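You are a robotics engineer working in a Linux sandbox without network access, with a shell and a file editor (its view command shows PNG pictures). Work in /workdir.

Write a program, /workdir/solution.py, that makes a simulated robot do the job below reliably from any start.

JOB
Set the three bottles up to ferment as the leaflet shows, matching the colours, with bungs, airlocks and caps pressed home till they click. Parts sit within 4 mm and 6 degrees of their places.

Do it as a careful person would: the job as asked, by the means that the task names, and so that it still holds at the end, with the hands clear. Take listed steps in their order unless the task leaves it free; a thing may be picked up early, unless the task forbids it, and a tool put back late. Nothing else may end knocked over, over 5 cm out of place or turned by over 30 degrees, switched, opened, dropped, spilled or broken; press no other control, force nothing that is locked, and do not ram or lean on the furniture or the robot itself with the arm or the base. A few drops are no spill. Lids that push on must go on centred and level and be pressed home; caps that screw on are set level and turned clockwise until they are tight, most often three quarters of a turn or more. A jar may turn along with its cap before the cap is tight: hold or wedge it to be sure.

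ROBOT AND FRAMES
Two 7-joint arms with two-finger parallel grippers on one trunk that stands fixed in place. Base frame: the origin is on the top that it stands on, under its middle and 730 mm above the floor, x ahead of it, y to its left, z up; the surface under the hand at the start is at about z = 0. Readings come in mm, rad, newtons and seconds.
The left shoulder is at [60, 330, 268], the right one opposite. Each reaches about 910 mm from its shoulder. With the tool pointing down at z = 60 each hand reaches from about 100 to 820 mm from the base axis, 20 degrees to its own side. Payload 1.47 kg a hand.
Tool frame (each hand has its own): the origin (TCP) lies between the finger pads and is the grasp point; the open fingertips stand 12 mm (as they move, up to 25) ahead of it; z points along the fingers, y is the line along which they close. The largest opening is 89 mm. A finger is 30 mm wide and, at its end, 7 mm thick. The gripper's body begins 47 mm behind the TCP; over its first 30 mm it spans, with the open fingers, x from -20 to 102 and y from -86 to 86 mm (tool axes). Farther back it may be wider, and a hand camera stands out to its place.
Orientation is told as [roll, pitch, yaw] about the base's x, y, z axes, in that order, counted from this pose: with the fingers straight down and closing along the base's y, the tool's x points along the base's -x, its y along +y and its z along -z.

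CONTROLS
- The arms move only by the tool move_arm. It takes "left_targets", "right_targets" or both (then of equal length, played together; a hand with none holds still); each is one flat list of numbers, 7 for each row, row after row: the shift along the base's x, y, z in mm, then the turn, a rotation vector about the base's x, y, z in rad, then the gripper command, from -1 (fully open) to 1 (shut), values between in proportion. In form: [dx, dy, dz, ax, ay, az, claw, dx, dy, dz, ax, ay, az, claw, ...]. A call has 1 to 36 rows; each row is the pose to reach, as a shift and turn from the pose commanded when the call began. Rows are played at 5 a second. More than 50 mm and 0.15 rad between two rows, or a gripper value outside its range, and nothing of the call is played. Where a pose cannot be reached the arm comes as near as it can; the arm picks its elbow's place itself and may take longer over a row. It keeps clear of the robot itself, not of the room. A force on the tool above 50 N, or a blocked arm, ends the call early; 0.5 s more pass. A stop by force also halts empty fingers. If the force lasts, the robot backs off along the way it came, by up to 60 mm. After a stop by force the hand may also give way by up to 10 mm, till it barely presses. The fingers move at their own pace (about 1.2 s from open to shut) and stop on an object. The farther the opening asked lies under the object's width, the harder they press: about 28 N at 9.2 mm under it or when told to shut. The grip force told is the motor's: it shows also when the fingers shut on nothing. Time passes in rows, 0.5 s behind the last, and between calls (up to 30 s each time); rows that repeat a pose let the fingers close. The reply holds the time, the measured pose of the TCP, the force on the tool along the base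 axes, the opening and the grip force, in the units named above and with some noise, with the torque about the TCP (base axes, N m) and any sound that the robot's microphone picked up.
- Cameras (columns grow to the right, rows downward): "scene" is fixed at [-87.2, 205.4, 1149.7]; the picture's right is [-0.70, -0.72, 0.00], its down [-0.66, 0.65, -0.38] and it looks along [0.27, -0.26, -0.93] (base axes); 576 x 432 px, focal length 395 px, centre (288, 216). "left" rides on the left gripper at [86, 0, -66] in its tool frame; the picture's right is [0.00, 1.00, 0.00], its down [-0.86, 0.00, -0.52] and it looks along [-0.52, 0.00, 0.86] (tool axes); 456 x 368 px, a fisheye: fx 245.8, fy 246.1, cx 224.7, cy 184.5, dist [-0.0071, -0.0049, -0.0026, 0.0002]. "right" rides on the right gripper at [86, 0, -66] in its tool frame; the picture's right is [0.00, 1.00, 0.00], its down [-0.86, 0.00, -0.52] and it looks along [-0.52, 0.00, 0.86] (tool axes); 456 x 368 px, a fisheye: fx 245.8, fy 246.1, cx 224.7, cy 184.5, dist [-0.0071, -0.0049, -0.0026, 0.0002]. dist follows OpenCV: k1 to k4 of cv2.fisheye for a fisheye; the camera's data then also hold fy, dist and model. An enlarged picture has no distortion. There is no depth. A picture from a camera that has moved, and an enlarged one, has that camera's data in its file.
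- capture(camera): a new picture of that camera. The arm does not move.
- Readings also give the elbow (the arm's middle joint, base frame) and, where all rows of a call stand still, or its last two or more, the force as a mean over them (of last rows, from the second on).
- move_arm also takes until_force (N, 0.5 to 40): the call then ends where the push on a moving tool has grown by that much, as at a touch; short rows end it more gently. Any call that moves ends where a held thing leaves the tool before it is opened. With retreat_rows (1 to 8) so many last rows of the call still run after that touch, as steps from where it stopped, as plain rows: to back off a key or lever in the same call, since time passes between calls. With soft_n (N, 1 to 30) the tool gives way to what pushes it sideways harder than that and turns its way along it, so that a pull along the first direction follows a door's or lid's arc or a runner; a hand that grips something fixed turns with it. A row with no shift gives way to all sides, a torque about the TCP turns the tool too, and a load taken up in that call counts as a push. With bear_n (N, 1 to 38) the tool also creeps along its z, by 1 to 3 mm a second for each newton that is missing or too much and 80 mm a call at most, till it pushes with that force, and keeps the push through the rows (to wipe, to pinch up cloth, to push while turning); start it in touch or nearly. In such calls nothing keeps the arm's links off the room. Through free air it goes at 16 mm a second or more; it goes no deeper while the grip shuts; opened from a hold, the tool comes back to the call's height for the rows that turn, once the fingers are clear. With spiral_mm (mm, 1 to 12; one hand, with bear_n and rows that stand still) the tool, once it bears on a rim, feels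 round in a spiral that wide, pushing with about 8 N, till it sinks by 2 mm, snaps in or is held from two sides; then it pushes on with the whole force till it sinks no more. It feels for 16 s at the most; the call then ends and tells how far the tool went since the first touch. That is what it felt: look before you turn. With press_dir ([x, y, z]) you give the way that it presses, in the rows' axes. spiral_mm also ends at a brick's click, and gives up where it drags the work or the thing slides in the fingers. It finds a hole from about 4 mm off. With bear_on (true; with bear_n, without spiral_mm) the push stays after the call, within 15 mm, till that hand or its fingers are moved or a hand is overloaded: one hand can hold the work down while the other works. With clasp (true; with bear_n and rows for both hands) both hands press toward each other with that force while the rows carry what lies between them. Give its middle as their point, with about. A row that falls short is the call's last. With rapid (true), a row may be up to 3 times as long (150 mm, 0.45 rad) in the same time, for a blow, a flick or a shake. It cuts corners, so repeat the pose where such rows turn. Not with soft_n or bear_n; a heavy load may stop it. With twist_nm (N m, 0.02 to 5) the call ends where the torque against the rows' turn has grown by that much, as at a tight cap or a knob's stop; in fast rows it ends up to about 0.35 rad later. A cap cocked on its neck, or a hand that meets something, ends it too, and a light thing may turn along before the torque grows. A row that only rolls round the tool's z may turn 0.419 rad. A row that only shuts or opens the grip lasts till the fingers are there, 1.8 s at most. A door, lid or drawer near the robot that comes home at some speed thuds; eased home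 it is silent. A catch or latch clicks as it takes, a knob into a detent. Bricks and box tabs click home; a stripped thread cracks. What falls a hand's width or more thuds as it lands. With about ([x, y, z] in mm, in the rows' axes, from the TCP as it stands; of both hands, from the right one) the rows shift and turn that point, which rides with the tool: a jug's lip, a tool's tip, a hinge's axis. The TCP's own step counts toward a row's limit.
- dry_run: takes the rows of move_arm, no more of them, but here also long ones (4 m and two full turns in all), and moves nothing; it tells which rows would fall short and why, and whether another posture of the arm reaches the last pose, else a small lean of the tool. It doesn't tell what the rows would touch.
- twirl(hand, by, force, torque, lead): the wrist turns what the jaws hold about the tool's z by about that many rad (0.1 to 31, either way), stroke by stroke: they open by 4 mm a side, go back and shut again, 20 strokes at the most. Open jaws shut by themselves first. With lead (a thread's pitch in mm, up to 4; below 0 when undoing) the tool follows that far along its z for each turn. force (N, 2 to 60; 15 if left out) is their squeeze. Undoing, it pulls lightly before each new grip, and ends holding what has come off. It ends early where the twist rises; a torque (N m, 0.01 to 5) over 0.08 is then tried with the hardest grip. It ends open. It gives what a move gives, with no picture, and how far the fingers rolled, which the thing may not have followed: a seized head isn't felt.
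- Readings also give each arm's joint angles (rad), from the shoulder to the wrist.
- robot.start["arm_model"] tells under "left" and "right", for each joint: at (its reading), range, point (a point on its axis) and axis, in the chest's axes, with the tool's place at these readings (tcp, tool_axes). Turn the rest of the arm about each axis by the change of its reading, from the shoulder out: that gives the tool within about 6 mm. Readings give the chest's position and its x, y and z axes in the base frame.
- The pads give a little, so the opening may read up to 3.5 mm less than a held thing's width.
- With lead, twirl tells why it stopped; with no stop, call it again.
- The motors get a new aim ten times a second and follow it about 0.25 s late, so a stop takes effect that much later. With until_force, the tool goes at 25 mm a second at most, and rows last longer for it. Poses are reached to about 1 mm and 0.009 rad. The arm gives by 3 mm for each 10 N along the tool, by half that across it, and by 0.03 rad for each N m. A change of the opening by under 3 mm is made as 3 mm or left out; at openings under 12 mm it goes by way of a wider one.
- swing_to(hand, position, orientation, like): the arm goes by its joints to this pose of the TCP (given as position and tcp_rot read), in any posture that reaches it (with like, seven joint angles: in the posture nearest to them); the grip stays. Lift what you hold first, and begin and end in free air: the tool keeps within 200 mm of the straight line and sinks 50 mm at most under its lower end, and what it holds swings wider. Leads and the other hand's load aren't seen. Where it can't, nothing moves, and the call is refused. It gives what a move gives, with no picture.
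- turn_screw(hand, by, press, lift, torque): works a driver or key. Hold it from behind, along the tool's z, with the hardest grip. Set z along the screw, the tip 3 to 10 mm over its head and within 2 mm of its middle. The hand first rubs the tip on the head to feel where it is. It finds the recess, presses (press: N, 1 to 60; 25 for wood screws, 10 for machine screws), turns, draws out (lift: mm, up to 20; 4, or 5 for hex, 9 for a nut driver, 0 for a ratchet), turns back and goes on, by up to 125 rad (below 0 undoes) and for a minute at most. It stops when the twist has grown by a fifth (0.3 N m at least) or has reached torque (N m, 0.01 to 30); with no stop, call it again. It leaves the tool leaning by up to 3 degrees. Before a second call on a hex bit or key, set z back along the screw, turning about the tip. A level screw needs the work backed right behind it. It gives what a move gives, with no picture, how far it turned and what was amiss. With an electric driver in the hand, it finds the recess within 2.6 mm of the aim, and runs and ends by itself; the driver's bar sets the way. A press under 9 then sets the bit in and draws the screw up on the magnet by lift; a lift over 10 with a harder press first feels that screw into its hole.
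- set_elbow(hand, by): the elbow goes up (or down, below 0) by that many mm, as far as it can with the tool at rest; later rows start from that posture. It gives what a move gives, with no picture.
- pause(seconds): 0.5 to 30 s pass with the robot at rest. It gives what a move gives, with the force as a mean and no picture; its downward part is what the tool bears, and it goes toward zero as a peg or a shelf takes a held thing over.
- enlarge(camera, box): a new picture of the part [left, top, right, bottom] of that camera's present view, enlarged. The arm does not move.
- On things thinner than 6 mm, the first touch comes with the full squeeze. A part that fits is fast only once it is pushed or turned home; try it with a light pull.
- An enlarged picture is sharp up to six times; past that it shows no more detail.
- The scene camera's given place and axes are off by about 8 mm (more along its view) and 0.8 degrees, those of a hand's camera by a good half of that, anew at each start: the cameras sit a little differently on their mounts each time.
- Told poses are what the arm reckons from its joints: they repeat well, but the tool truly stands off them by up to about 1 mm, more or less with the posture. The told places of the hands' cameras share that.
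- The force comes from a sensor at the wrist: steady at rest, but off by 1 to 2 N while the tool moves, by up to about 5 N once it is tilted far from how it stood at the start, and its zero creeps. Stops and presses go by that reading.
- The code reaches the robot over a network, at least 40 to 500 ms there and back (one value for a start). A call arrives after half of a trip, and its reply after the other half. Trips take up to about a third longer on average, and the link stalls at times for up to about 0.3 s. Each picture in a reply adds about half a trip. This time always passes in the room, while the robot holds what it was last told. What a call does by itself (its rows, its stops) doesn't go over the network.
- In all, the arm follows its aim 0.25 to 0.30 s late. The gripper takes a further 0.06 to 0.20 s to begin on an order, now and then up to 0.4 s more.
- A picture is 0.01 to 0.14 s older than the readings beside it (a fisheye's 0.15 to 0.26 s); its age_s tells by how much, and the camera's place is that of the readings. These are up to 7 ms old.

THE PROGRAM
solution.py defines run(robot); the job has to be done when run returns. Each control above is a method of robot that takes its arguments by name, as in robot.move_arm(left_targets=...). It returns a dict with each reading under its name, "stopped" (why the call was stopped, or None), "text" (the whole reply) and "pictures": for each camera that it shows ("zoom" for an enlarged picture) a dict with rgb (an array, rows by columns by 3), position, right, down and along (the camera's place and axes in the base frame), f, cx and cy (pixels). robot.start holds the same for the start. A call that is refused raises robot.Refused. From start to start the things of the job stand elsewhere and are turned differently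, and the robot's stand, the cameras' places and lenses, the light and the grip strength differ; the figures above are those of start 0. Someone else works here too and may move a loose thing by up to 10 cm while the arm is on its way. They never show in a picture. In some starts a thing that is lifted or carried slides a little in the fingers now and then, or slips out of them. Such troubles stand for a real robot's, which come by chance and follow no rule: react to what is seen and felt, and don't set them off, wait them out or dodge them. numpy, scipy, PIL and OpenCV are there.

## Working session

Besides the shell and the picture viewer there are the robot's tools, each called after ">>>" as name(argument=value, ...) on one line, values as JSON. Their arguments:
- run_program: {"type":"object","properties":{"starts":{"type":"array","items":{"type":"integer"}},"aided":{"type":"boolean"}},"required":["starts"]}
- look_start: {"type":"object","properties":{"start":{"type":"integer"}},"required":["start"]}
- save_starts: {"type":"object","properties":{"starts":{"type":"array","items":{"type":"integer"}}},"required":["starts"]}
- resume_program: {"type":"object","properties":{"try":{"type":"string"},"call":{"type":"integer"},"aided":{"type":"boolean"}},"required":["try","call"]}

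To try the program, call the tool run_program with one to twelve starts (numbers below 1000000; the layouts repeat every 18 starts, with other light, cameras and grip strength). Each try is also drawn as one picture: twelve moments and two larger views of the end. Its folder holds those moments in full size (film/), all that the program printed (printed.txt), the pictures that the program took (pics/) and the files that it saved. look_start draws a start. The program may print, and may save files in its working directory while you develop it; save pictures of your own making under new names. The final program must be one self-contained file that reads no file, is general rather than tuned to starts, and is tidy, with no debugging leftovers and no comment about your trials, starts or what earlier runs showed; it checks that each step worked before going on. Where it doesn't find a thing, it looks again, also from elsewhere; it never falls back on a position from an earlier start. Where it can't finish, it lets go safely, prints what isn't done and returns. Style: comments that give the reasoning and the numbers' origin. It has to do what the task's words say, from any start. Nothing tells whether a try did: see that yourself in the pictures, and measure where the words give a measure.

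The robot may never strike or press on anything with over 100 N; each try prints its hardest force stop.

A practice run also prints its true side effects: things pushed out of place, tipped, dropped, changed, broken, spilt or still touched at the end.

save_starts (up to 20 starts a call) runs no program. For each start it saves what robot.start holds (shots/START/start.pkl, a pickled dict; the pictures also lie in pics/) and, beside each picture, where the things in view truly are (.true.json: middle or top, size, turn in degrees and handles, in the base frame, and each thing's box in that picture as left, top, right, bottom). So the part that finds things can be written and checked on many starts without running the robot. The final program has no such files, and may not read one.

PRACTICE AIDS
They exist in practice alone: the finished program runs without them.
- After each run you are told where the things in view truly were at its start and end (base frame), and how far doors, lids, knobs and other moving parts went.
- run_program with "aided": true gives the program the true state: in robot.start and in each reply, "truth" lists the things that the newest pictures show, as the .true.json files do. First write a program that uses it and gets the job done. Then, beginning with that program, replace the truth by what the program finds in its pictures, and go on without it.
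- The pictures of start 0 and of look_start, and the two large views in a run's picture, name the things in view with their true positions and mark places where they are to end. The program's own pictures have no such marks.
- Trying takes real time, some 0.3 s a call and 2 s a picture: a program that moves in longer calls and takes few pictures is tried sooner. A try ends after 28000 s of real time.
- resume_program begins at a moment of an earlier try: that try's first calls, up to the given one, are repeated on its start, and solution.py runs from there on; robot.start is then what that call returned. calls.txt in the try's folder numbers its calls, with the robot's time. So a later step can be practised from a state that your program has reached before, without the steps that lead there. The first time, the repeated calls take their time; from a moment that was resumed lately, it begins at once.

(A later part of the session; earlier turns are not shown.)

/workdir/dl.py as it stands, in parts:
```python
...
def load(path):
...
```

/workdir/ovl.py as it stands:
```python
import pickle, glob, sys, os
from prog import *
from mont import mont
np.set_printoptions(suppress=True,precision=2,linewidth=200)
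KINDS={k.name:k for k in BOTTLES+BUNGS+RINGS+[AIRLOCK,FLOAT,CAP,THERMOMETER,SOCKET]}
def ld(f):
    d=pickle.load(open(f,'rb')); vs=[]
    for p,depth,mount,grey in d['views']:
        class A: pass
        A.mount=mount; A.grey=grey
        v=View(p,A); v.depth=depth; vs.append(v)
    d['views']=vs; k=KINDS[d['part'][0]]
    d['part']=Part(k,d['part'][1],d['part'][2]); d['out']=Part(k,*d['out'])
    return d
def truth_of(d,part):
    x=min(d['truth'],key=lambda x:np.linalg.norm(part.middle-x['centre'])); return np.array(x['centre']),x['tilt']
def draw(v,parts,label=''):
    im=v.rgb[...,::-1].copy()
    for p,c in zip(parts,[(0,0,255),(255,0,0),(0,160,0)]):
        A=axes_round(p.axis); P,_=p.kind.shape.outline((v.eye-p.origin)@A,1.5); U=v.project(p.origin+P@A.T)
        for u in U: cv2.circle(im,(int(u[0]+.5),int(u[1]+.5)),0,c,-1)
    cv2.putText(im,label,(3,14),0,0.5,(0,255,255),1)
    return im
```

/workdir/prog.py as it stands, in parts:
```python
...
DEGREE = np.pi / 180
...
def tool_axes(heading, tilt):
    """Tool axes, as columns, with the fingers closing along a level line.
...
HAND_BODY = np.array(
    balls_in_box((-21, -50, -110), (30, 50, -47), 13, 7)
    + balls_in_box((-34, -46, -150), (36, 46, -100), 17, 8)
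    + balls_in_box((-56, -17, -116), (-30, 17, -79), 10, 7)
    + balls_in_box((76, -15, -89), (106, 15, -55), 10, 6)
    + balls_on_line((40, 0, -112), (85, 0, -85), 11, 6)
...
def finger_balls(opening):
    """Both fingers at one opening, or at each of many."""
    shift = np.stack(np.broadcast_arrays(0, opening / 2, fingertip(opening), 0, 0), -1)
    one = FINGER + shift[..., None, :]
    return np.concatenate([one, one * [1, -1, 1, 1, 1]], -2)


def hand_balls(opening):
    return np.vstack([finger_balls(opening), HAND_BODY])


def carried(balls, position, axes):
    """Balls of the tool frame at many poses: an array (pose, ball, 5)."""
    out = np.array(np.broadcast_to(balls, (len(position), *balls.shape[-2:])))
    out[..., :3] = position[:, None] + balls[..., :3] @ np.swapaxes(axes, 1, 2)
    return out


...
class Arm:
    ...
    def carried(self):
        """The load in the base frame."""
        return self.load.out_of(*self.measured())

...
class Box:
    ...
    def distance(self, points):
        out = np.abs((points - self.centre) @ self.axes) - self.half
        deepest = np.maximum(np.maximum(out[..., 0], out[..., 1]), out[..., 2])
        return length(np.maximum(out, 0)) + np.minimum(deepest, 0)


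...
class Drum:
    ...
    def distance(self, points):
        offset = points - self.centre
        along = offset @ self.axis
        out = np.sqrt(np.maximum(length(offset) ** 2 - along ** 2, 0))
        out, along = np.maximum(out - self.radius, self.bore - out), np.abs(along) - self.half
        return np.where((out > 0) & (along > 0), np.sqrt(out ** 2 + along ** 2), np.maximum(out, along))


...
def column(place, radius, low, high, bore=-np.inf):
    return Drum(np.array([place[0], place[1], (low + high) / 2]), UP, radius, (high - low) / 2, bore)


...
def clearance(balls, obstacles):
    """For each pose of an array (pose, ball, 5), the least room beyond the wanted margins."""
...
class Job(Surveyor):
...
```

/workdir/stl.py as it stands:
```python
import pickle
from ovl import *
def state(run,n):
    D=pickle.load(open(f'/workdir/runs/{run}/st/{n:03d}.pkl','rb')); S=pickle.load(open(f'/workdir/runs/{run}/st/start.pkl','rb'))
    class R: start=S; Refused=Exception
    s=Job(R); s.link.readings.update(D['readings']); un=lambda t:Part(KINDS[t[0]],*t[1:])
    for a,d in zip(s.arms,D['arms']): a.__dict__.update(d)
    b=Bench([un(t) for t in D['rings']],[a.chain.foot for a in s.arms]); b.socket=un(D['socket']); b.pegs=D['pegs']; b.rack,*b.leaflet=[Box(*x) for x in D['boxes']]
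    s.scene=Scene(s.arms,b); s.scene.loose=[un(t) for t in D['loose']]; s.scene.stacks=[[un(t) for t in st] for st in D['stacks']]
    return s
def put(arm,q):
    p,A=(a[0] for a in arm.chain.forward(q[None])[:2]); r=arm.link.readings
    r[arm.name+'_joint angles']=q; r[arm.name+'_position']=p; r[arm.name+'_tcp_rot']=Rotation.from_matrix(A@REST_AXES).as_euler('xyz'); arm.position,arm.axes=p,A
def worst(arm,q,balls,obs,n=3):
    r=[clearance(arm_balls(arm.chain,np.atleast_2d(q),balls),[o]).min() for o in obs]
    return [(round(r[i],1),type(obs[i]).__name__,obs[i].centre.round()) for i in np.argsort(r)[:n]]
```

```bash
cd /workdir; find runs -name dry.pkl; python3 - <<'E'
import pickle,glob
f=glob.glob('/workdir/runs/*/dry.pkl')[0]
out,S=pickle.load(open(f,'rb'))
for o in out[:6]+out[18:21]+out[-10:-5]: print(o[:6], {k:v for k,v in o[6].items()})
E
```

```text
runs/019_start1/dry.pkl
('rfoot', array([ 105., -125.,   30.]), array([  75., -262.,   30.]), 45, 0, 48) {'stopped': None, 'text': 'left hand would fall short: row 9, 10, 11, 12, 13, 14, 15, 16, 17, 18, 19, 20, 21, 22, 23, 24, 25, 26, 27, 28, 29, 30, 31, 32, 33, 34, 35, 36 (row 9: the arm would meet the other arm; short by 4.0 mm and 0.0 rad; no clear posture reaches the last pose from here)', 'left hand would fall short': 'row 9, 10, 11, 12, 13, 14, 15, 16, 17, 18, 19, 20, 21, 22, 23, 24, 25, 26, 27, 28, 29, 30, 31, 32, 33, 34, 35, 36 (row 9: the arm would meet the other arm; short by 4.0 mm and 0.0 rad; no clear posture reaches the last pose from here)', 'truth': [{'name': 'plum wine bottle', 'centre': [359.0, 355.0, 75.0], 'size': [62.0, 62.0, 150.0], 'yaw': 2.0, 'tilt': 0, 'foot_top_z': [0.0, 150.0]}, {'name': 'airlock float', 'centre': [142.0, 115.0, 24.0], 'size': [22.0, 22.0, 47.0], 'yaw': -32.0, 'tilt':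 0, 'foot_top_z': [0.0, 47.0]}, {'name': 'cider bottle', 'centre': [582.0, 205.0, 75.0], 'size': [62.0, 62.0, 150.0], 'yaw': 68.0, 'tilt': 0, 'foot_top_z': [0.0, 150.0]}, {'name': 'airlock float', 'centre': [321.0, 97.0, 24.0], 'size': [22.0, 22.0, 47.0], 'yaw': 76.0, 'tilt': 0, 'foot_top_z': [0.0, 47.0]}, {'name': 'gooseberry wine bottle', 'centre': [341.0, 526.0, 75.0], 'size': [62.0, 62.0, 150.0], 'yaw': 56.0, 'tilt': 0, 'foot_top_z': [0.0, 150.0]}, {'name': 'airlock float', 'centre': [501.0, 160.0, 24.0], 'size': [22.0, 22.0, 47.0], 'yaw': 153.0, 'tilt': 0, 'foot_top_z': [0.0, 47.0]}, {'name': 'thermometer', 'centre': [381.0, -341.0, 84.0], 'size': [14.0, 14.0, 143.0], 'yaw': -94.0, 'tilt': 0, 'foot_top_z': [12.0, 155.0]}, {'name': 'purple bung', 'centre': [239.0, 404.0, 15.0], 'size': [38.0, 38.0, 30.0], 'yaw': 14.0, 'tilt': 0, 'foot_top_z': [0.0, 30.0]}, {'name': 'airlock', 'centre': [436.0, -378.0, 16.0], 'size': [32.0, 32.0, 77.0], 'yaw': -30.0, 'tilt': 90, 'foot_top_z': [-7.0, 38.0]}, {'name': 'dust cap', 'centre': [482.0, -135.0, 8.0], 'size': [39.0, 39.0, 15.0], 'yaw': -4.0, 'tilt': 0, 'foot_top_z': [0.0, 15.0]}, {'name': 'yellow bung', 'centre': [279.0, -86.0, 15.0], 'size': [34.0, 34.0, 30.0], 'yaw': -29.0, 'tilt': 0, 'foot_top_z': [0.0, 30.0]}, {'name': 'airlock', 'centre': [453.0, -113.0, 16.0], 'size': [32.0, 32.0, 77.0], 'yaw': 139.0, 'tilt': 90, 'foot_top_z': [-7.0, 38.0]}, {'name': 'dust cap', 'centre': [224.0, -228.0, 8.0], 'size': [39.0, 39.0, 15.0], 'yaw': -120.0, 'tilt': 0, 'foot_top_z': [0.0, 15.0]}, {'name': 'green bung', 'centre': [588.0, 396.0, 15.0], 'size': [30.0, 30.0, 30.0], 'yaw': 164.0, 'tilt': 0, 'foot_top_z': [0.0, 30.0]}, {'name': 'airlock', 'centre': [187.0, -5.0, 16.0], 'size': [32.0, 32.0, 77.0], 'yaw': -34.0, 'tilt': 91, 'foot_top_z':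 [-5.0, 37.0]}, {'name': 'dust cap', 'centre': [208.0, -331.0, 8.0], 'size': [39.0, 39.0, 15.0], 'yaw': -79.0, 'tilt': 0, 'foot_top_z': [0.0, 15.0]}]}
('rfoot', array([ 105., -125.,   30.]), array([  75., -262.,   30.]), 0, 0, 48) {'stopped': None, 'text': 'left hand would fall short: row 9, 10, 11, 12, 13, 14, 15, 16, 17, 18, 19, 20, 21, 22, 23, 24, 25, 26, 27, 28, 29, 30, 31, 32, 33, 34, 35, 36 (row 9: the arm would meet the other arm; short by 4.0 mm and 0.0 rad; no clear posture reaches the last pose from here)', 'left hand would fall short': 'row 9, 10, 11, 12, 13, 14, 15, 16, 17, 18, 19, 20, 21, 22, 23, 24, 25, 26, 27, 28, 29, 30, 31, 32, 33, 34, 35, 36 (row 9: the arm would meet the other arm; short by 4.0 mm and 0.0 rad; no clear posture reaches the last pose from here)', 'truth': [{'name': 'plum wine bottle', 'centre': [359.0, 355.0, 75.0], 'size': [62.0, 62.0, 150.0], 'yaw': 2.0, 'tilt': 0, 'foot_top_z': [0.0, 150.0]}, {'name': 'airlock float', 'centre': [142.0, 115.0, 24.0], 'size': [22.0, 22.0, 47.0], 'yaw': -32.0, 'tilt': 0, 'foot_top_z': [0.0, 47.0]}, {'name': 'cider bottle', 'centre': [582.0, 205.0, 75.0], 'size': [62.0, 62.0, 150.0], 'yaw': 68.0, 'tilt': 0, 'foot_top_z': [0.0, 150.0]}, {'name': 'airlock float', 'centre': [321.0, 97.0, 24.0], 'size': [22.0, 22.0, 47.0], 'yaw': 76.0, 'tilt': 0, 'foot_top_z': [0.0, 47.0]}, {'name': 'gooseberry wine bottle', 'centre': [341.0, 526.0, 75.0], 'size': [62.0, 62.0, 150.0], 'yaw': 56.0, 'tilt': 0, 'foot_top_z': [0.0, 150.0]}, {'name': 'airlock float', 'centre': [501.0, 160.0, 24.0], 'size': [22.0, 22.0, 47.0], 'yaw': 153.0, 'tilt': 0, 'foot_top_z': [0.0, 47.0]}, {'name': 'thermometer', 'centre': [381.0, -341.0, 84.0], 'size': [14.0, 14.0, 143.0], 'yaw': -94.0, 'tilt': 0, 'foot_top_z': [12.0, 155.0]}, {'name': 'purple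 bung', 'centre': [239.0, 404.0, 15.0], 'size': [38.0, 38.0, 30.0], 'yaw': 14.0, 'tilt': 0, 'foot_top_z': [0.0, 30.0]}, {'name': 'airlock', 'centre': [436.0, -378.0, 16.0], 'size': [32.0, 32.0, 77.0], 'yaw': -30.0, 'tilt': 90, 'foot_top_z': [-7.0, 38.0]}, {'name': 'dust cap', 'centre': [482.0, -135.0, 8.0], 'size': [39.0, 39.0, 15.0], 'yaw': -4.0, 'tilt': 0, 'foot_top_z': [0.0, 15.0]}, {'name': 'yellow bung', 'centre': [279.0, -86.0, 15.0], 'size': [34.0, 34.0, 30.0], 'yaw': -29.0, 'tilt': 0, 'foot_top_z': [0.0, 30.0]}, {'name': 'airlock', 'centre': [453.0, -113.0, 16.0], 'size': [32.0, 32.0, 77.0], 'yaw': 139.0, 'tilt': 90, 'foot_top_z': [-7.0, 38.0]}, {'name': 'dust cap', 'centre': [224.0, -228.0, 8.0], 'size': [39.0, 39.0, 15.0], 'yaw': -120.0, 'tilt': 0, 'foot_top_z': [0.0, 15.0]}, {'name': 'green bung', 'centre': [588.0, 396.0, 15.0], 'size': [30.0, 30.0, 30.0], 'yaw': 164.0, 'tilt': 0, 'foot_top_z': [0.0, 30.0]}, {'name': 'airlock', 'centre': [187.0, -5.0, 16.0], 'size': [32.0, 32.0, 77.0], 'yaw': -34.0, 'tilt': 91, 'foot_top_z': [-5.0, 37.0]}, {'name': 'dust cap', 'centre': [208.0, -331.0, 8.0], 'size': [39.0, 39.0, 15.0], 'yaw': -79.0, 'tilt': 0, 'foot_top_z': [0.0, 15.0]}]}
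('rfoot', array([ 105., -125.,   30.]), array([  75., -262.,   30.]), -45, 0, 48) {'stopped': None, 'text': 'left hand would fall short: row 9, 10, 11, 12, 13, 14, 15, 16, 17, 18, 19, 20, 21, 22, 23, 24, 25, 26, 27, 28, 29, 30, 31, 32, 33, 34, 35, 36 (row 9: the arm would meet the other arm; short by 4.0 mm and 0.0 rad; no clear posture reaches the last pose from here)', 'left hand would fall short': 'row 9, 10, 11, 12, 13, 14, 15, 16, 17, 18, 19, 20, 21, 22, 23, 24, 25, 26, 27, 28, 29, 30, 31, 32, 33, 34, 35, 36 (row 9: the arm would meet the other arm; short by 4.0 mm and 0.0 rad; no clear posture reaches the last pose from here)', 'truth': [{'name': 'plum wine bottle', 'centre': [359.0, 355.0, 75.0], 'size': [62.0, 62.0, 150.0], 'yaw': 2.0, 'tilt': 0, 'foot_top_z': [0.0, 150.0]}, {'name': 'airlock float', 'centre': [142.0, 115.0, 24.0], 'size': [22.0, 22.0, 47.0], 'yaw': -32.0, 'tilt': 0, 'foot_top_z': [0.0, 47.0]}, {'name': 'cider bottle', 'centre': [582.0, 205.0, 75.0], 'size': [62.0, 62.0, 150.0], 'yaw': 68.0, 'tilt': 0, 'foot_top_z': [0.0, 150.0]}, {'name': 'airlock float', 'centre': [321.0, 97.0, 24.0], 'size': [22.0, 22.0, 47.0], 'yaw': 76.0, 'tilt': 0, 'foot_top_z': [0.0, 47.0]}, {'name': 'gooseberry wine bottle', 'centre': [341.0, 526.0, 75.0], 'size': [62.0, 62.0, 150.0], 'yaw': 56.0, 'tilt': 0, 'foot_top_z': [0.0, 150.0]}, {'name': 'airlock float', 'centre': [501.0, 160.0, 24.0], 'size': [22.0, 22.0, 47.0], 'yaw': 153.0, 'tilt': 0, 'foot_top_z': [0.0, 47.0]}, {'name': 'thermometer', 'centre': [381.0, -341.0, 84.0], 'size': [14.0, 14.0, 143.0], 'yaw': -94.0, 'tilt': 0, 'foot_top_z': [12.0, 155.0]}, {'name': 'purple bung', 'centre': [239.0, 404.0, 15.0], 'size': [38.0, 38.0, 30.0], 'yaw': 14.0, 'tilt': 0, 'foot_top_z': [0.0, 30.0]}, {'name': 'airlock', 'centre':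 [436.0, -378.0, 16.0], 'size': [32.0, 32.0, 77.0], 'yaw': -30.0, 'tilt': 90, 'foot_top_z': [-7.0, 38.0]}, {'name': 'dust cap', 'centre': [482.0, -135.0, 8.0], 'size': [39.0, 39.0, 15.0], 'yaw': -4.0, 'tilt': 0, 'foot_top_z': [0.0, 15.0]}, {'name': 'yellow bung', 'centre': [279.0, -86.0, 15.0], 'size': [34.0, 34.0, 30.0], 'yaw': -29.0, 'tilt': 0, 'foot_top_z': [0.0, 30.0]}, {'name': 'airlock', 'centre': [453.0, -113.0, 16.0], 'size': [32.0, 32.0, 77.0], 'yaw': 139.0, 'tilt': 90, 'foot_top_z': [-7.0, 38.0]}, {'name': 'dust cap', 'centre': [224.0, -228.0, 8.0], 'size': [39.0, 39.0, 15.0], 'yaw': -120.0, 'tilt': 0, 'foot_top_z': [0.0, 15.0]}, {'name': 'green bung', 'centre': [588.0, 396.0, 15.0], 'size': [30.0, 30.0, 30.0], 'yaw': 164.0, 'tilt': 0, 'foot_top_z': [0.0, 30.0]}, {'name': 'airlock', 'centre': [187.0, -5.0, 16.0], 'size': [32.0, 32.0, 77.0], 'yaw': -34.0, 'tilt': 91, 'foot_top_z': [-5.0, 37.0]}, {'name': 'dust cap', 'centre': [208.0, -331.0, 8.0], 'size': [39.0, 39.0, 15.0], 'yaw': -79.0, 'tilt': 0, 'foot_top_z': [0.0, 15.0]}]}
('rfoot', array([ 105., -125.,   30.]), array([  75., -262.,   30.]), -100, 0, 48) {'stopped': None, 'text': 'left hand would fall short: row 9, 10, 11, 12, 13, 14, 15, 16, 17, 18, 19, 20, 21, 22, 23, 24, 25, 26, 27, 28, 29, 30, 31, 32, 33, 34, 35, 36 (row 9: the arm would meet the other arm; short by 4.0 mm and 0.0 rad; no clear posture reaches the last pose from here)', 'left hand would fall short': 'row 9, 10, 11, 12, 13, 14, 15, 16, 17, 18, 19, 20, 21, 22, 23, 24, 25, 26, 27, 28, 29, 30, 31, 32, 33, 34, 35, 36 (row 9: the arm would meet the other arm; short by 4.0 mm and 0.0 rad; no clear posture reaches the last pose from here)', 'truth': [{'name': 'plum wine bottle', 'centre': [359.0, 355.0, 75.0], 'size': [62.0, 62.0, 150.0], 'yaw':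 2.0, 'tilt': 0, 'foot_top_z': [0.0, 150.0]}, {'name': 'airlock float', 'centre': [142.0, 115.0, 24.0], 'size': [22.0, 22.0, 47.0], 'yaw': -32.0, 'tilt': 0, 'foot_top_z': [0.0, 47.0]}, {'name': 'cider bottle', 'centre': [582.0, 205.0, 75.0], 'size': [62.0, 62.0, 150.0], 'yaw': 68.0, 'tilt': 0, 'foot_top_z': [0.0, 150.0]}, {'name': 'airlock float', 'centre': [321.0, 97.0, 24.0], 'size': [22.0, 22.0, 47.0], 'yaw': 76.0, 'tilt': 0, 'foot_top_z': [0.0, 47.0]}, {'name': 'gooseberry wine bottle', 'centre': [341.0, 526.0, 75.0], 'size': [62.0, 62.0, 150.0], 'yaw': 56.0, 'tilt': 0, 'foot_top_z': [0.0, 150.0]}, {'name': 'airlock float', 'centre': [501.0, 160.0, 24.0], 'size': [22.0, 22.0, 47.0], 'yaw': 153.0, 'tilt': 0, 'foot_top_z': [0.0, 47.0]}, {'name': 'thermometer', 'centre': [381.0, -341.0, 84.0], 'size': [14.0, 14.0, 143.0], 'yaw': -94.0, 'tilt': 0, 'foot_top_z': [12.0, 155.0]}, {'name': 'purple bung', 'centre': [239.0, 404.0, 15.0], 'size': [38.0, 38.0, 30.0], 'yaw': 14.0, 'tilt': 0, 'foot_top_z': [0.0, 30.0]}, {'name': 'airlock', 'centre': [436.0, -378.0, 16.0], 'size': [32.0, 32.0, 77.0], 'yaw': -30.0, 'tilt': 90, 'foot_top_z': [-7.0, 38.0]}, {'name': 'dust cap', 'centre': [482.0, -135.0, 8.0], 'size': [39.0, 39.0, 15.0], 'yaw': -4.0, 'tilt': 0, 'foot_top_z': [0.0, 15.0]}, {'name': 'yellow bung', 'centre': [279.0, -86.0, 15.0], 'size': [34.0, 34.0, 30.0], 'yaw': -29.0, 'tilt': 0, 'foot_top_z': [0.0, 30.0]}, {'name': 'airlock', 'centre': [453.0, -113.0, 16.0], 'size': [32.0, 32.0, 77.0], 'yaw': 139.0, 'tilt': 90, 'foot_top_z': [-7.0, 38.0]}, {'name': 'dust cap', 'centre': [224.0, -228.0, 8.0], 'size': [39.0, 39.0, 15.0], 'yaw': -120.0, 'tilt': 0, 'foot_top_z': [0.0, 15.0]}, {'name': 'green bung', 'centre': [588.0, 396.0, 15.0], 'size': [30.0, 30.0, 30.0], 'yaw': 164.0, 'tilt':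 0, 'foot_top_z': [0.0, 30.0]}, {'name': 'airlock', 'centre': [187.0, -5.0, 16.0], 'size': [32.0, 32.0, 77.0], 'yaw': -34.0, 'tilt': 91, 'foot_top_z': [-5.0, 37.0]}, {'name': 'dust cap', 'centre': [208.0, -331.0, 8.0], 'size': [39.0, 39.0, 15.0], 'yaw': -79.0, 'tilt': 0, 'foot_top_z': [0.0, 15.0]}]}
('rfoot', array([ 105., -125.,   30.]), array([  75., -262.,   30.]), -150, 0, 48) {'stopped': None, 'text': 'left hand would fall short: row 9, 10, 11, 12, 13, 14, 15, 16, 17, 18, 19, 20, 21, 22, 23, 24, 25, 26, 27, 28, 29, 30, 31, 32, 33, 34, 35, 36 (row 9: the arm would meet the other arm; short by 4.0 mm and 0.0 rad; no clear posture reaches the last pose from here)', 'left hand would fall short': 'row 9, 10, 11, 12, 13, 14, 15, 16, 17, 18, 19, 20, 21, 22, 23, 24, 25, 26, 27, 28, 29, 30, 31, 32, 33, 34, 35, 36 (row 9: the arm would meet the other arm; short by 4.0 mm and 0.0 rad; no clear posture reaches the last pose from here)', 'truth': [{'name': 'plum wine bottle', 'centre': [359.0, 355.0, 75.0], 'size': [62.0, 62.0, 150.0], 'yaw': 2.0, 'tilt': 0, 'foot_top_z': [0.0, 150.0]}, {'name': 'airlock float', 'centre': [142.0, 115.0, 24.0], 'size': [22.0, 22.0, 47.0], 'yaw': -32.0, 'tilt': 0, 'foot_top_z': [0.0, 47.0]}, {'name': 'cider bottle', 'centre': [582.0, 205.0, 75.0], 'size': [62.0, 62.0, 150.0], 'yaw': 68.0, 'tilt': 0, 'foot_top_z': [0.0, 150.0]}, {'name': 'airlock float', 'centre': [321.0, 97.0, 24.0], 'size': [22.0, 22.0, 47.0], 'yaw': 76.0, 'tilt': 0, 'foot_top_z': [0.0, 47.0]}, {'name': 'gooseberry wine bottle', 'centre': [341.0, 526.0, 75.0], 'size': [62.0, 62.0, 150.0], 'yaw': 56.0, 'tilt': 0, 'foot_top_z': [0.0, 150.0]}, {'name': 'airlock float', 'centre': [501.0, 160.0, 24.0], 'size': [22.0, 22.0, 47.0], 'yaw': 153.0, 'tilt': 0, 'foot_top_z': [0.0, 47.0]}, {'name':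 'thermometer', 'centre': [381.0, -341.0, 84.0], 'size': [14.0, 14.0, 143.0], 'yaw': -94.0, 'tilt': 0, 'foot_top_z': [12.0, 155.0]}, {'name': 'purple bung', 'centre': [239.0, 404.0, 15.0], 'size': [38.0, 38.0, 30.0], 'yaw': 14.0, 'tilt': 0, 'foot_top_z': [0.0, 30.0]}, {'name': 'airlock', 'centre': [436.0, -378.0, 16.0], 'size': [32.0, 32.0, 77.0], 'yaw': -30.0, 'tilt': 90, 'foot_top_z': [-7.0, 38.0]}, {'name': 'dust cap', 'centre': [482.0, -135.0, 8.0], 'size': [39.0, 39.0, 15.0], 'yaw': -4.0, 'tilt': 0, 'foot_top_z': [0.0, 15.0]}, {'name': 'yellow bung', 'centre': [279.0, -86.0, 15.0], 'size': [34.0, 34.0, 30.0], 'yaw': -29.0, 'tilt': 0, 'foot_top_z': [0.0, 30.0]}, {'name': 'airlock', 'centre': [453.0, -113.0, 16.0], 'size': [32.0, 32.0, 77.0], 'yaw': 139.0, 'tilt': 90, 'foot_top_z': [-7.0, 38.0]}, {'name': 'dust cap', 'centre': [224.0, -228.0, 8.0], 'size': [39.0, 39.0, 15.0], 'yaw': -120.0, 'tilt': 0, 'foot_top_z': [0.0, 15.0]}, {'name': 'green bung', 'centre': [588.0, 396.0, 15.0], 'size': [30.0, 30.0, 30.0], 'yaw': 164.0, 'tilt': 0, 'foot_top_z': [0.0, 30.0]}, {'name': 'airlock', 'centre': [187.0, -5.0, 16.0], 'size': [32.0, 32.0, 77.0], 'yaw': -34.0, 'tilt': 91, 'foot_top_z': [-5.0, 37.0]}, {'name': 'dust cap', 'centre': [208.0, -331.0, 8.0], 'size': [39.0, 39.0, 15.0], 'yaw': -79.0, 'tilt': 0, 'foot_top_z': [0.0, 15.0]}]}
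('rfoot', array([ 105., -125.,   30.]), array([  75., -262.,   30.]), -100, 30, 48) {'stopped': None, 'text': "left hand would fall short: row 26, 27, 28, 29, 30, 31, 32, 33, 34, 35, 36 (row 26: the arm would meet the robot's body; short by 5.0 mm and 0.0 rad; no clear posture reaches the last pose from here)", 'left hand would fall short': "row 26, 27, 28, 29, 30, 31, 32, 33, 34, 35, 36 (row 26: the arm would meet the robot's body; short by 5.0 mm and 0.0 rad; no clear posture reaches the last pose from here)", 'truth': [{'name': 'plum wine bottle', 'centre': [359.0, 355.0, 75.0], 'size': [62.0, 62.0, 150.0], 'yaw': 2.0, 'tilt': 0, 'foot_top_z': [0.0, 150.0]}, {'name': 'airlock float', 'centre': [142.0, 115.0, 24.0], 'size': [22.0, 22.0, 47.0], 'yaw': -32.0, 'tilt': 0, 'foot_top_z': [0.0, 47.0]}, {'name': 'cider bottle', 'centre': [582.0, 205.0, 75.0], 'size': [62.0, 62.0, 150.0], 'yaw': 68.0, 'tilt': 0, 'foot_top_z': [0.0, 150.0]}, {'name': 'airlock float', 'centre': [321.0, 97.0, 24.0], 'size': [22.0, 22.0, 47.0], 'yaw': 76.0, 'tilt': 0, 'foot_top_z': [0.0, 47.0]}, {'name': 'gooseberry wine bottle', 'centre': [341.0, 526.0, 75.0], 'size': [62.0, 62.0, 150.0], 'yaw': 56.0, 'tilt': 0, 'foot_top_z': [0.0, 150.0]}, {'name': 'airlock float', 'centre': [501.0, 160.0, 24.0], 'size': [22.0, 22.0, 47.0], 'yaw': 153.0, 'tilt': 0, 'foot_top_z': [0.0, 47.0]}, {'name': 'thermometer', 'centre': [381.0, -341.0, 84.0], 'size': [14.0, 14.0, 143.0], 'yaw': -94.0, 'tilt': 0, 'foot_top_z': [12.0, 155.0]}, {'name': 'purple bung', 'centre': [239.0, 404.0, 15.0], 'size': [38.0, 38.0, 30.0], 'yaw': 14.0, 'tilt': 0, 'foot_top_z': [0.0, 30.0]}, {'name': 'airlock', 'centre': [436.0, -378.0, 16.0], 'size': [32.0, 32.0, 77.0], 'yaw': -30.0, 'tilt': 90, 'foot_top_z': [-7.0, 38.0]}, {'name': 'dust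 cap', 'centre': [482.0, -135.0, 8.0], 'size': [39.0, 39.0, 15.0], 'yaw': -4.0, 'tilt': 0, 'foot_top_z': [0.0, 15.0]}, {'name': 'yellow bung', 'centre': [279.0, -86.0, 15.0], 'size': [34.0, 34.0, 30.0], 'yaw': -29.0, 'tilt': 0, 'foot_top_z': [0.0, 30.0]}, {'name': 'airlock', 'centre': [453.0, -113.0, 16.0], 'size': [32.0, 32.0, 77.0], 'yaw': 139.0, 'tilt': 90, 'foot_top_z': [-7.0, 38.0]}, {'name': 'dust cap', 'centre': [224.0, -228.0, 8.0], 'size': [39.0, 39.0, 15.0], 'yaw': -120.0, 'tilt': 0, 'foot_top_z': [0.0, 15.0]}, {'name': 'green bung', 'centre': [588.0, 396.0, 15.0], 'size': [30.0, 30.0, 30.0], 'yaw': 164.0, 'tilt': 0, 'foot_top_z': [0.0, 30.0]}, {'name': 'airlock', 'centre': [187.0, -5.0, 16.0], 'size': [32.0, 32.0, 77.0], 'yaw': -34.0, 'tilt': 91, 'foot_top_z': [-5.0, 37.0]}, {'name': 'dust cap', 'centre': [208.0, -331.0, 8.0], 'size': [39.0, 39.0, 15.0], 'yaw': -79.0, 'tilt': 0, 'foot_top_z': [0.0, 15.0]}]}
< truncated lines 8-11 >
...], 'size': [62.0, 62.0, 150.0], 'yaw': 68.0, 'tilt': 0, 'foot_top_z': [0.0, 150.0]}, {'name': 'airlock float', 'centre': [321.0, 97.0, 24.0], 'size': [22.0, 22.0, 47.0], 'yaw': 76.0, 'tilt': 0, 'foot_top_z': [0.0, 47.0]}, {'name': 'gooseberry wine bottle', 'centre': [341.0, 526.0, 75.0], 'size': [62.0, 62.0, 150.0], 'yaw': 56.0, 'tilt': 0, 'foot_top_z': [0.0, 150.0]}, {'name': 'airlock float', 'centre': [501.0, 160.0, 24.0], 'size': [22.0, 22.0, 47.0], 'yaw': 153.0, 'tilt': 0, 'foot_top_z': [0.0, 47.0]}, {'name': 'thermometer', 'centre': [381.0, -341.0, 84.0], 'size': [14.0, 14.0, 143.0], 'yaw': -94.0, 'tilt': 0, 'foot_top_z': [12.0, 155.0]}, {'name': 'purple bung', 'centre': [239.0, 404.0, 15.0], 'size': [38.0, 38.0, 30.0], 'yaw': 14.0, 'tilt': 0, 'foot_top_z': [0.0, 30.0]}, {'name': 'airlock', 'centre': [436.0, -378.0, 16.0], 'size':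 [32.0, 32.0, 77.0], 'yaw': -30.0, 'tilt': 90, 'foot_top_z': [-7.0, 38.0]}, {'name': 'dust cap', 'centre': [482.0, -135.0, 8.0], 'size': [39.0, 39.0, 15.0], 'yaw': -4.0, 'tilt': 0, 'foot_top_z': [0.0, 15.0]}, {'name': 'yellow bung', 'centre': [279.0, -86.0, 15.0], 'size': [34.0, 34.0, 30.0], 'yaw': -29.0, 'tilt': 0, 'foot_top_z': [0.0, 30.0]}, {'name': 'airlock', 'centre': [453.0, -113.0, 16.0], 'size': [32.0, 32.0, 77.0], 'yaw': 139.0, 'tilt': 90, 'foot_top_z': [-7.0, 38.0]}, {'name': 'dust cap', 'centre': [224.0, -228.0, 8.0], 'size': [39.0, 39.0, 15.0], 'yaw': -120.0, 'tilt': 0, 'foot_top_z': [0.0, 15.0]}, {'name': 'green bung', 'centre': [588.0, 396.0, 15.0], 'size': [30.0, 30.0, 30.0], 'yaw': 164.0, 'tilt': 0, 'foot_top_z': [0.0, 30.0]}, {'name': 'airlock', 'centre': [187.0, -5.0, 16.0], 'size': [32.0, 32.0, 77.0], 'yaw': -34.0, 'tilt': 91, 'foot_top_z': [-5.0, 37.0]}, {'name': 'dust cap', 'centre': [208.0, -331.0, 8.0], 'size': [39.0, 39.0, 15.0], 'yaw': -79.0, 'tilt': 0, 'foot_top_z': [0.0, 15.0]}]}
('own', array([185., 115.,  30.]), array([ 95., 270.,  30.]), 0, 0, 48) {'stopped': None, 'text': "left hand would fall short: row 16, 17, 18, 19, 20, 21, 22, 23, 24, 25, 26, 27, 28, 29, 30, 31, 32, 33, 34, 35, 36 (row 16: the arm would meet the robot's body; short by 5.0 mm and 0.0 rad; no clear posture reaches the last pose from here)", 'left hand would fall short': "row 16, 17, 18, 19, 20, 21, 22, 23, 24, 25, 26, 27, 28, 29, 30, 31, 32, 33, 34, 35, 36 (row 16: the arm would meet the robot's body; short by 5.0 mm and 0.0 rad; no clear posture reaches the last pose from here)", 'truth': [{'name': 'plum wine bottle', 'centre': [359.0, 355.0, 75.0], 'size': [62.0, 62.0, 150.0], 'yaw': 2.0, 'tilt': 0, 'foot_top_z': [0.0, 150.0]}, {'name': 'airlock float', 'centre': [142.0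, 115.0, 24.0], 'size': [22.0, 22.0, 47.0], 'yaw': -32.0, 'tilt': 0, 'foot_top_z': [0.0, 47.0]}, {'name': 'cider bottle', 'centre': [582.0, 205.0, 75.0], 'size': [62.0, 62.0, 150.0], 'yaw': 68.0, 'tilt': 0, 'foot_top_z': [0.0, 150.0]}, {'name': 'airlock float', 'centre': [321.0, 97.0, 24.0], 'size': [22.0, 22.0, 47.0], 'yaw': 76.0, 'tilt': 0, 'foot_top_z': [0.0, 47.0]}, {'name': 'gooseberry wine bottle', 'centre': [341.0, 526.0, 75.0], 'size': [62.0, 62.0, 150.0], 'yaw': 56.0, 'tilt': 0, 'foot_top_z': [0.0, 150.0]}, {'name': 'airlock float', 'centre': [501.0, 160.0, 24.0], 'size': [22.0, 22.0, 47.0], 'yaw': 153.0, 'tilt': 0, 'foot_top_z': [0.0, 47.0]}, {'name': 'thermometer', 'centre': [381.0, -341.0, 84.0], 'size': [14.0, 14.0, 143.0], 'yaw': -94.0, 'tilt': 0, 'foot_top_z': [12.0, 155.0]}, {'name': 'purple bung', 'centre': [239.0, 404.0, 15.0], 'size': [38.0, 38.0, 30.0], 'yaw': 14.0, 'tilt': 0, 'foot_top_z': [0.0, 30.0]}, {'name': 'airlock', 'centre': [436.0, -378.0, 16.0], 'size': [32.0, 32.0, 77.0], 'yaw': -30.0, 'tilt': 90, 'foot_top_z': [-7.0, 38.0]}, {'name': 'dust cap', 'centre': [482.0, -135.0, 8.0], 'size': [39.0, 39.0, 15.0], 'yaw': -4.0, 'tilt': 0, 'foot_top_z': [0.0, 15.0]}, {'name': 'yellow bung', 'centre': [279.0, -86.0, 15.0], 'size': [34.0, 34.0, 30.0], 'yaw': -29.0, 'tilt': 0, 'foot_top_z': [0.0, 30.0]}, {'name': 'airlock', 'centre': [453.0, -113.0, 16.0], 'size': [32.0, 32.0, 77.0], 'yaw': 139.0, 'tilt': 90, 'foot_top_z': [-7.0, 38.0]}, {'name': 'dust cap', 'centre': [224.0, -228.0, 8.0], 'size': [39.0, 39.0, 15.0], 'yaw': -120.0, 'tilt': 0, 'foot_top_z': [0.0, 15.0]}, {'name': 'green bung', 'centre': [588.0, 396.0, 15.0], 'size': [30.0, 30.0, 30.0], 'yaw': 164.0, 'tilt': 0, 'foot_top_z': [0.0, 30.0]}, {'name': 'airlock', 'centre': [187.0, -5.0, 16.0],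 'size': [32.0, 32.0, 77.0], 'yaw': -34.0, 'tilt': 91, 'foot_top_z': [-5.0, 37.0]}, {'name': 'dust cap', 'centre': [208.0, -331.0, 8.0], 'size': [39.0, 39.0, 15.0], 'yaw': -79.0, 'tilt': 0, 'foot_top_z': [0.0, 15.0]}]}
('own', array([185., 115.,  30.]), array([ 95., 270.,  30.]), 30, 0, 48) {'stopped': None, 'text': "left hand would fall short: row 16, 17, 18, 19, 20, 21, 22, 23, 24, 25, 26, 27, 28, 29, 30, 31, 32, 33, 34, 35, 36 (row 16: the arm would meet the robot's body; short by 5.0 mm and 0.0 rad; no clear posture reaches the last pose from here)", 'left hand would fall short': "row 16, 17, 18, 19, 20, 21, 22, 23, 24, 25, 26, 27, 28, 29, 30, 31, 32, 33, 34, 35, 36 (row 16: the arm would meet the robot's body; short by 5.0 mm and 0.0 rad; no clear posture reaches the last pose from here)", 'truth': [{'name': 'plum wine bottle', 'centre': [359.0, 355.0, 75.0], 'size': [62.0, 62.0, 150.0], 'yaw': 2.0, 'tilt': 0, 'foot_top_z': [0.0, 150.0]}, {'name': 'airlock float', 'centre': [142.0, 115.0, 24.0], 'size': [22.0, 22.0, 47.0], 'yaw': -32.0, 'tilt': 0, 'foot_top_z': [0.0, 47.0]}, {'name': 'cider bottle', 'centre': [582.0, 205.0, 75.0], 'size': [62.0, 62.0, 150.0], 'yaw': 68.0, 'tilt': 0, 'foot_top_z': [0.0, 150.0]}, {'name': 'airlock float', 'centre': [321.0, 97.0, 24.0], 'size': [22.0, 22.0, 47.0], 'yaw': 76.0, 'tilt': 0, 'foot_top_z': [0.0, 47.0]}, {'name': 'gooseberry wine bottle', 'centre': [341.0, 526.0, 75.0], 'size': [62.0, 62.0, 150.0], 'yaw': 56.0, 'tilt': 0, 'foot_top_z': [0.0, 150.0]}, {'name': 'airlock float', 'centre': [501.0, 160.0, 24.0], 'size': [22.0, 22.0, 47.0], 'yaw': 153.0, 'tilt': 0, 'foot_top_z': [0.0, 47.0]}, {'name': 'thermometer', 'centre': [381.0, -341.0, 84.0], 'size': [14.0, 14.0, 143.0], 'yaw': -94.0, 'tilt': 0, 'foot_top_z': [12.0, 155.0]},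 {'name': 'purple bung', 'centre': [239.0, 404.0, 15.0], 'size': [38.0, 38.0, 30.0], 'yaw': 14.0, 'tilt': 0, 'foot_top_z': [0.0, 30.0]}, {'name': 'airlock', 'centre': [436.0, -378.0, 16.0], 'size': [32.0, 32.0, 77.0], 'yaw': -30.0, 'tilt': 90, 'foot_top_z': [-7.0, 38.0]}, {'name': 'dust cap', 'centre': [482.0, -135.0, 8.0], 'size': [39.0, 39.0, 15.0], 'yaw': -4.0, 'tilt': 0, 'foot_top_z': [0.0, 15.0]}, {'name': 'yellow bung', 'centre': [279.0, -86.0, 15.0], 'size': [34.0, 34.0, 30.0], 'yaw': -29.0, 'tilt': 0, 'foot_top_z': [0.0, 30.0]}, {'name': 'airlock', 'centre': [453.0, -113.0, 16.0], 'size': [32.0, 32.0, 77.0], 'yaw': 139.0, 'tilt': 90, 'foot_top_z': [-7.0, 38.0]}, {'name': 'dust cap', 'centre': [224.0, -228.0, 8.0], 'size': [39.0, 39.0, 15.0], 'yaw': -120.0, 'tilt': 0, 'foot_top_z': [0.0, 15.0]}, {'name': 'green bung', 'centre': [588.0, 396.0, 15.0], 'size': [30.0, 30.0, 30.0], 'yaw': 164.0, 'tilt': 0, 'foot_top_z': [0.0, 30.0]}, {'name': 'airlock', 'centre': [187.0, -5.0, 16.0], 'size': [32.0, 32.0, 77.0], 'yaw': -34.0, 'tilt': 91, 'foot_top_z': [-5.0, 37.0]}, {'name': 'dust cap', 'centre': [208.0, -331.0, 8.0], 'size': [39.0, 39.0, 15.0], 'yaw': -79.0, 'tilt': 0, 'foot_top_z': [0.0, 15.0]}]}
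('own', array([185., 115.,  30.]), array([ 95., 270.,  30.]), -60, -20, 48) {'stopped': None, 'text': "left hand would fall short: row 33, 34, 35, 36 (row 33: the arm would meet the robot's body; short by 5.0 mm and 0.0 rad; no clear posture reaches the last pose from here)", 'left hand would fall short': "row 33, 34, 35, 36 (row 33: the arm would meet the robot's body; short by 5.0 mm and 0.0 rad; no clear posture reaches the last pose from here)", 'truth': [{'name': 'plum wine bottle', 'centre': [359.0, 355.0, 75.0], 'size': [62.0, 62.0, 150.0], 'yaw': 2.0, 'tilt': 0, 'foot_top_z': [0.0, 150.0]}, {'name': 'airlock float', 'centre': [142.0, 115.0, 24.0], 'size': [22.0, 22.0, 47.0], 'yaw': -32.0, 'tilt': 0, 'foot_top_z': [0.0, 47.0]}, {'name': 'cider bottle', 'centre': [582.0, 205.0, 75.0], 'size': [62.0, 62.0, 150.0], 'yaw': 68.0, 'tilt': 0, 'foot_top_z': [0.0, 150.0]}, {'name': 'airlock float', 'centre': [321.0, 97.0, 24.0], 'size': [22.0, 22.0, 47.0], 'yaw': 76.0, 'tilt': 0, 'foot_top_z': [0.0, 47.0]}, {'name': 'gooseberry wine bottle', 'centre': [341.0, 526.0, 75.0], 'size': [62.0, 62.0, 150.0], 'yaw': 56.0, 'tilt': 0, 'foot_top_z': [0.0, 150.0]}, {'name': 'airlock float', 'centre': [501.0, 160.0, 24.0], 'size': [22.0, 22.0, 47.0], 'yaw': 153.0, 'tilt': 0, 'foot_top_z': [0.0, 47.0]}, {'name': 'thermometer', 'centre': [381.0, -341.0, 84.0], 'size': [14.0, 14.0, 143.0], 'yaw': -94.0, 'tilt': 0, 'foot_top_z': [12.0, 155.0]}, {'name': 'purple bung', 'centre': [239.0, 404.0, 15.0], 'size': [38.0, 38.0, 30.0], 'yaw': 14.0, 'tilt': 0, 'foot_top_z': [0.0, 30.0]}, {'name': 'airlock', 'centre': [436.0, -378.0, 16.0], 'size': [32.0, 32.0, 77.0], 'yaw': -30.0, 'tilt': 90, 'foot_top_z': [-7.0, 38.0]}, {'name': 'dust cap', 'centre': [482.0, -135.0, 8.0], 'size': [39.0, 39.0, 15.0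], 'yaw': -4.0, 'tilt': 0, 'foot_top_z': [0.0, 15.0]}, {'name': 'yellow bung', 'centre': [279.0, -86.0, 15.0], 'size': [34.0, 34.0, 30.0], 'yaw': -29.0, 'tilt': 0, 'foot_top_z': [0.0, 30.0]}, {'name': 'airlock', 'centre': [453.0, -113.0, 16.0], 'size': [32.0, 32.0, 77.0], 'yaw': 139.0, 'tilt': 90, 'foot_top_z': [-7.0, 38.0]}, {'name': 'dust cap', 'centre': [224.0, -228.0, 8.0], 'size': [39.0, 39.0, 15.0], 'yaw': -120.0, 'tilt': 0, 'foot_top_z': [0.0, 15.0]}, {'name': 'green bung', 'centre': [588.0, 396.0, 15.0], 'size': [30.0, 30.0, 30.0], 'yaw': 164.0, 'tilt': 0, 'foot_top_z': [0.0, 30.0]}, {'name': 'airlock', 'centre': [187.0, -5.0, 16.0], 'size': [32.0, 32.0, 77.0], 'yaw': -34.0, 'tilt': 91, 'foot_top_z': [-5.0, 37.0]}, {'name': 'dust cap', 'centre': [208.0, -331.0, 8.0], 'size': [39.0, 39.0, 15.0], 'yaw': -79.0, 'tilt': 0, 'foot_top_z': [0.0, 15.0]}]}
('own', array([185., 115.,  30.]), array([ 95., 270.,  30.]), -60, 20, 48) {'stopped': None, 'text': "left hand would fall short: row 13, 14, 15, 16, 17, 18, 19, 20, 21, 22, 23, 24, 25, 26, 27, 28, 29, 30, 31, 32, 33, 34, 35, 36 (row 13: the arm would meet the robot's body; short by 4.0 mm and 0.0 rad; no clear posture reaches the last pose from here)", 'left hand would fall short': "row 13, 14, 15, 16, 17, 18, 19, 20, 21, 22, 23, 24, 25, 26, 27, 28, 29, 30, 31, 32, 33, 34, 35, 36 (row 13: the arm would meet the robot's body; short by 4.0 mm and 0.0 rad; no clear posture reaches the last pose from here)", 'truth': [{'name': 'plum wine bottle', 'centre': [359.0, 355.0, 75.0], 'size': [62.0, 62.0, 150.0], 'yaw': 2.0, 'tilt': 0, 'foot_top_z': [0.0, 150.0]}, {'name': 'airlock float', 'centre': [142.0, 115.0, 24.0], 'size': [22.0, 22.0, 47.0], 'yaw': -32.0, 'tilt': 0, 'foot_top_z': [0.0, 47.0]}, {'name': 'cider bottle', 'centre':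 [582.0, 205.0, 75.0], 'size': [62.0, 62.0, 150.0], 'yaw': 68.0, 'tilt': 0, 'foot_top_z': [0.0, 150.0]}, {'name': 'airlock float', 'centre': [321.0, 97.0, 24.0], 'size': [22.0, 22.0, 47.0], 'yaw': 76.0, 'tilt': 0, 'foot_top_z': [0.0, 47.0]}, {'name': 'gooseberry wine bottle', 'centre': [341.0, 526.0, 75.0], 'size': [62.0, 62.0, 150.0], 'yaw': 56.0, 'tilt': 0, 'foot_top_z': [0.0, 150.0]}, {'name': 'airlock float', 'centre': [501.0, 160.0, 24.0], 'size': [22.0, 22.0, 47.0], 'yaw': 153.0, 'tilt': 0, 'foot_top_z': [0.0, 47.0]}, {'name': 'thermometer', 'centre': [381.0, -341.0, 84.0], 'size': [14.0, 14.0, 143.0], 'yaw': -94.0, 'tilt': 0, 'foot_top_z': [12.0, 155.0]}, {'name': 'purple bung', 'centre': [239.0, 404.0, 15.0], 'size': [38.0, 38.0, 30.0], 'yaw': 14.0, 'tilt': 0, 'foot_top_z': [0.0, 30.0]}, {'name': 'airlock', 'centre': [436.0, -378.0, 16.0], 'size': [32.0, 32.0, 77.0], 'yaw': -30.0, 'tilt': 90, 'foot_top_z': [-7.0, 38.0]}, {'name': 'dust cap', 'centre': [482.0, -135.0, 8.0], 'size': [39.0, 39.0, 15.0], 'yaw': -4.0, 'tilt': 0, 'foot_top_z': [0.0, 15.0]}, {'name': 'yellow bung', 'centre': [279.0, -86.0, 15.0], 'size': [34.0, 34.0, 30.0], 'yaw': -29.0, 'tilt': 0, 'foot_top_z': [0.0, 30.0]}, {'name': 'airlock', 'centre': [453.0, -113.0, 16.0], 'size': [32.0, 32.0, 77.0], 'yaw': 139.0, 'tilt': 90, 'foot_top_z': [-7.0, 38.0]}, {'name': 'dust cap', 'centre': [224.0, -228.0, 8.0], 'size': [39.0, 39.0, 15.0], 'yaw': -120.0, 'tilt': 0, 'foot_top_z': [0.0, 15.0]}, {'name': 'green bung', 'centre': [588.0, 396.0, 15.0], 'size': [30.0, 30.0, 30.0], 'yaw': 164.0, 'tilt': 0, 'foot_top_z': [0.0, 30.0]}, {'name': 'airlock', 'centre': [187.0, -5.0, 16.0], 'size': [32.0, 32.0, 77.0], 'yaw': -34.0, 'tilt': 91, 'foot_top_z': [-5.0, 37.0]}, {'name': 'dust cap', 'centre': [208.0, -331.0,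 8.0], 'size': [39.0, 39.0, 15.0], 'yaw': -79.0, 'tilt': 0, 'foot_top_z': [0.0, 15.0]}]}
```

```bash
cd /workdir; cat > t16.py <<'E'
import pickle,re
from stl import *
out,S=pickle.load(open('runs/019_start1/dry.pkl','rb'))
class R: start=S; Refused=Exception
j=Job(R)
def rooms(foot,p,A,w):
    o=[column(foot,53,0,315)]; res=[]
    fb=finger_balls(w)
    for nm,b in (('tip',fb[fb[:,3]<4]),('link',fb[fb[:,3]>=4]),('body',HAND_BODY[(HAND_BODY[:,3]>12)&(HAND_BODY[:,3]<20)]),('plug/cam',HAND_BODY[HAND_BODY[:,3]<12]),('wrist',HAND_BODY[HAND_BODY[:,3]>40])):
        b=b.copy(); b[:,4]=0; B=carried(b,p[None],A[None])[0]
        res.append(f"{nm} {(o[0].distance(B[:,:3])-B[:,3]).min():.0f}")
    return ' '.join(res)+f" | all {clearance(carried(hand_balls(w),p[None],A[None]),o)[0]:.0f}"
for name,s,e,h,t,w,r,ql,qr in out:
    m=re.search(r'\(row (\d+): ([^;]*);',r['text'])
    if name=='mast' or not m or 'other arm' in m[2]: continue
    p=np.linspace(s,e,36)[int(m[1])-2]; foot=(j.left if name=='own' else j.right).chain.foot
    print(name,p.round(),h,t,m[1],m[2][18:],rooms(foot,p,tool_axes(h*DEGREE,t*DEGREE),w))
F=j.right.chain.foot
for lab,p,h,t,w in (('735 edge',(160.2,-368.2,103.6),-15,-30,47.7),('905 ok',(162.3,-368.8,53.6),-15,-30,47.1),('905 ok',(162.3,-368.8,100),-15,-30,47.1),('680 ref',(172,-352,126),-117,45,47.7),('850 ref',(163,-372,126),78,45,47.7),('474 ref',(203,-350,126),-74,61,41)):
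    print(lab,rooms(F,np.array(p,float),tool_axes(h*DEGREE,t*DEGREE),w))
E
python3 t16.py
```

```text
rfoot [  84. -219.   30.] -100 30 26  the robot's body tip 40 link 53 body 63 plug/cam 0 wrist 98 | all -6
rfoot [  78. -246.   30.] -100 45 33  the robot's body tip 12 link 25 body 50 plug/cam 1 wrist 103 | all -5
rfoot [  82. -231.   30.] 45 -40 29  the robot's body tip 14 link 25 body 54 plug/cam 55 wrist 101 | all 13
own [149. 177.  30.] -60 0 16  the robot's body tip 111 link 117 body 90 plug/cam 68 wrist 81 | all 30
own [149. 177.  30.] 0 0 16  the robot's body tip 91 link 63 body 73 plug/cam 89 wrist 81 | all 30
own [149. 177.  30.] 30 0 16  the robot's body tip 93 link 51 body 74 plug/cam 111 wrist 81 | all 30
own [105. 252.  30.] -60 -20 33  the robot's body tip 21 link 33 body 37 plug/cam 14 wrist 49 | all 7
own [157. 164.  30.] -60 20 13  the robot's body tip 123 link 121 body 61 plug/cam 50 wrist 9 | all -1
own [126. 217. 110.] -60 0 25 end (1 is at the shoulder) tip 66 link 73 body 44 plug/cam 22 wrist 35 | all 15
own [126. 217. 110.] 0 0 25 end (1 is at the shoulder) tip 45 link 19 body 27 plug/cam 45 wrist 35 | all 15
own [128. 212. 110.] 30 0 24  the robot's body tip 52 link 10 body 33 plug/cam 72 wrist 40 | all 6
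own [105. 252. 110.] -60 -20 33  the robot's body tip 21 link 33 body 37 plug/cam 14 wrist 49 | all 7
own [180. 124. 110.] -60 20 4 end (1 is at the shoulder) tip 169 link 165 body 107 plug/cam 96 wrist 61 | all 30
735 edge tip 32 link 45 body 64 plug/cam 49 wrist 91 | all 30
905 ok tip 34 link 47 body 66 plug/cam 51 wrist 93 | all 30
905 ok tip 34 link 47 body 66 plug/cam 51 wrist 93 | all 30
680 ref tip 27 link 18 body 30 plug/cam 42 wrist 86 | all 14
850 ref tip 26 link 9 body 22 plug/cam 42 wrist 76 | all 5
474 ref tip 61 link 11 body 29 plug/cam 68 wrist 59 | all 7
```

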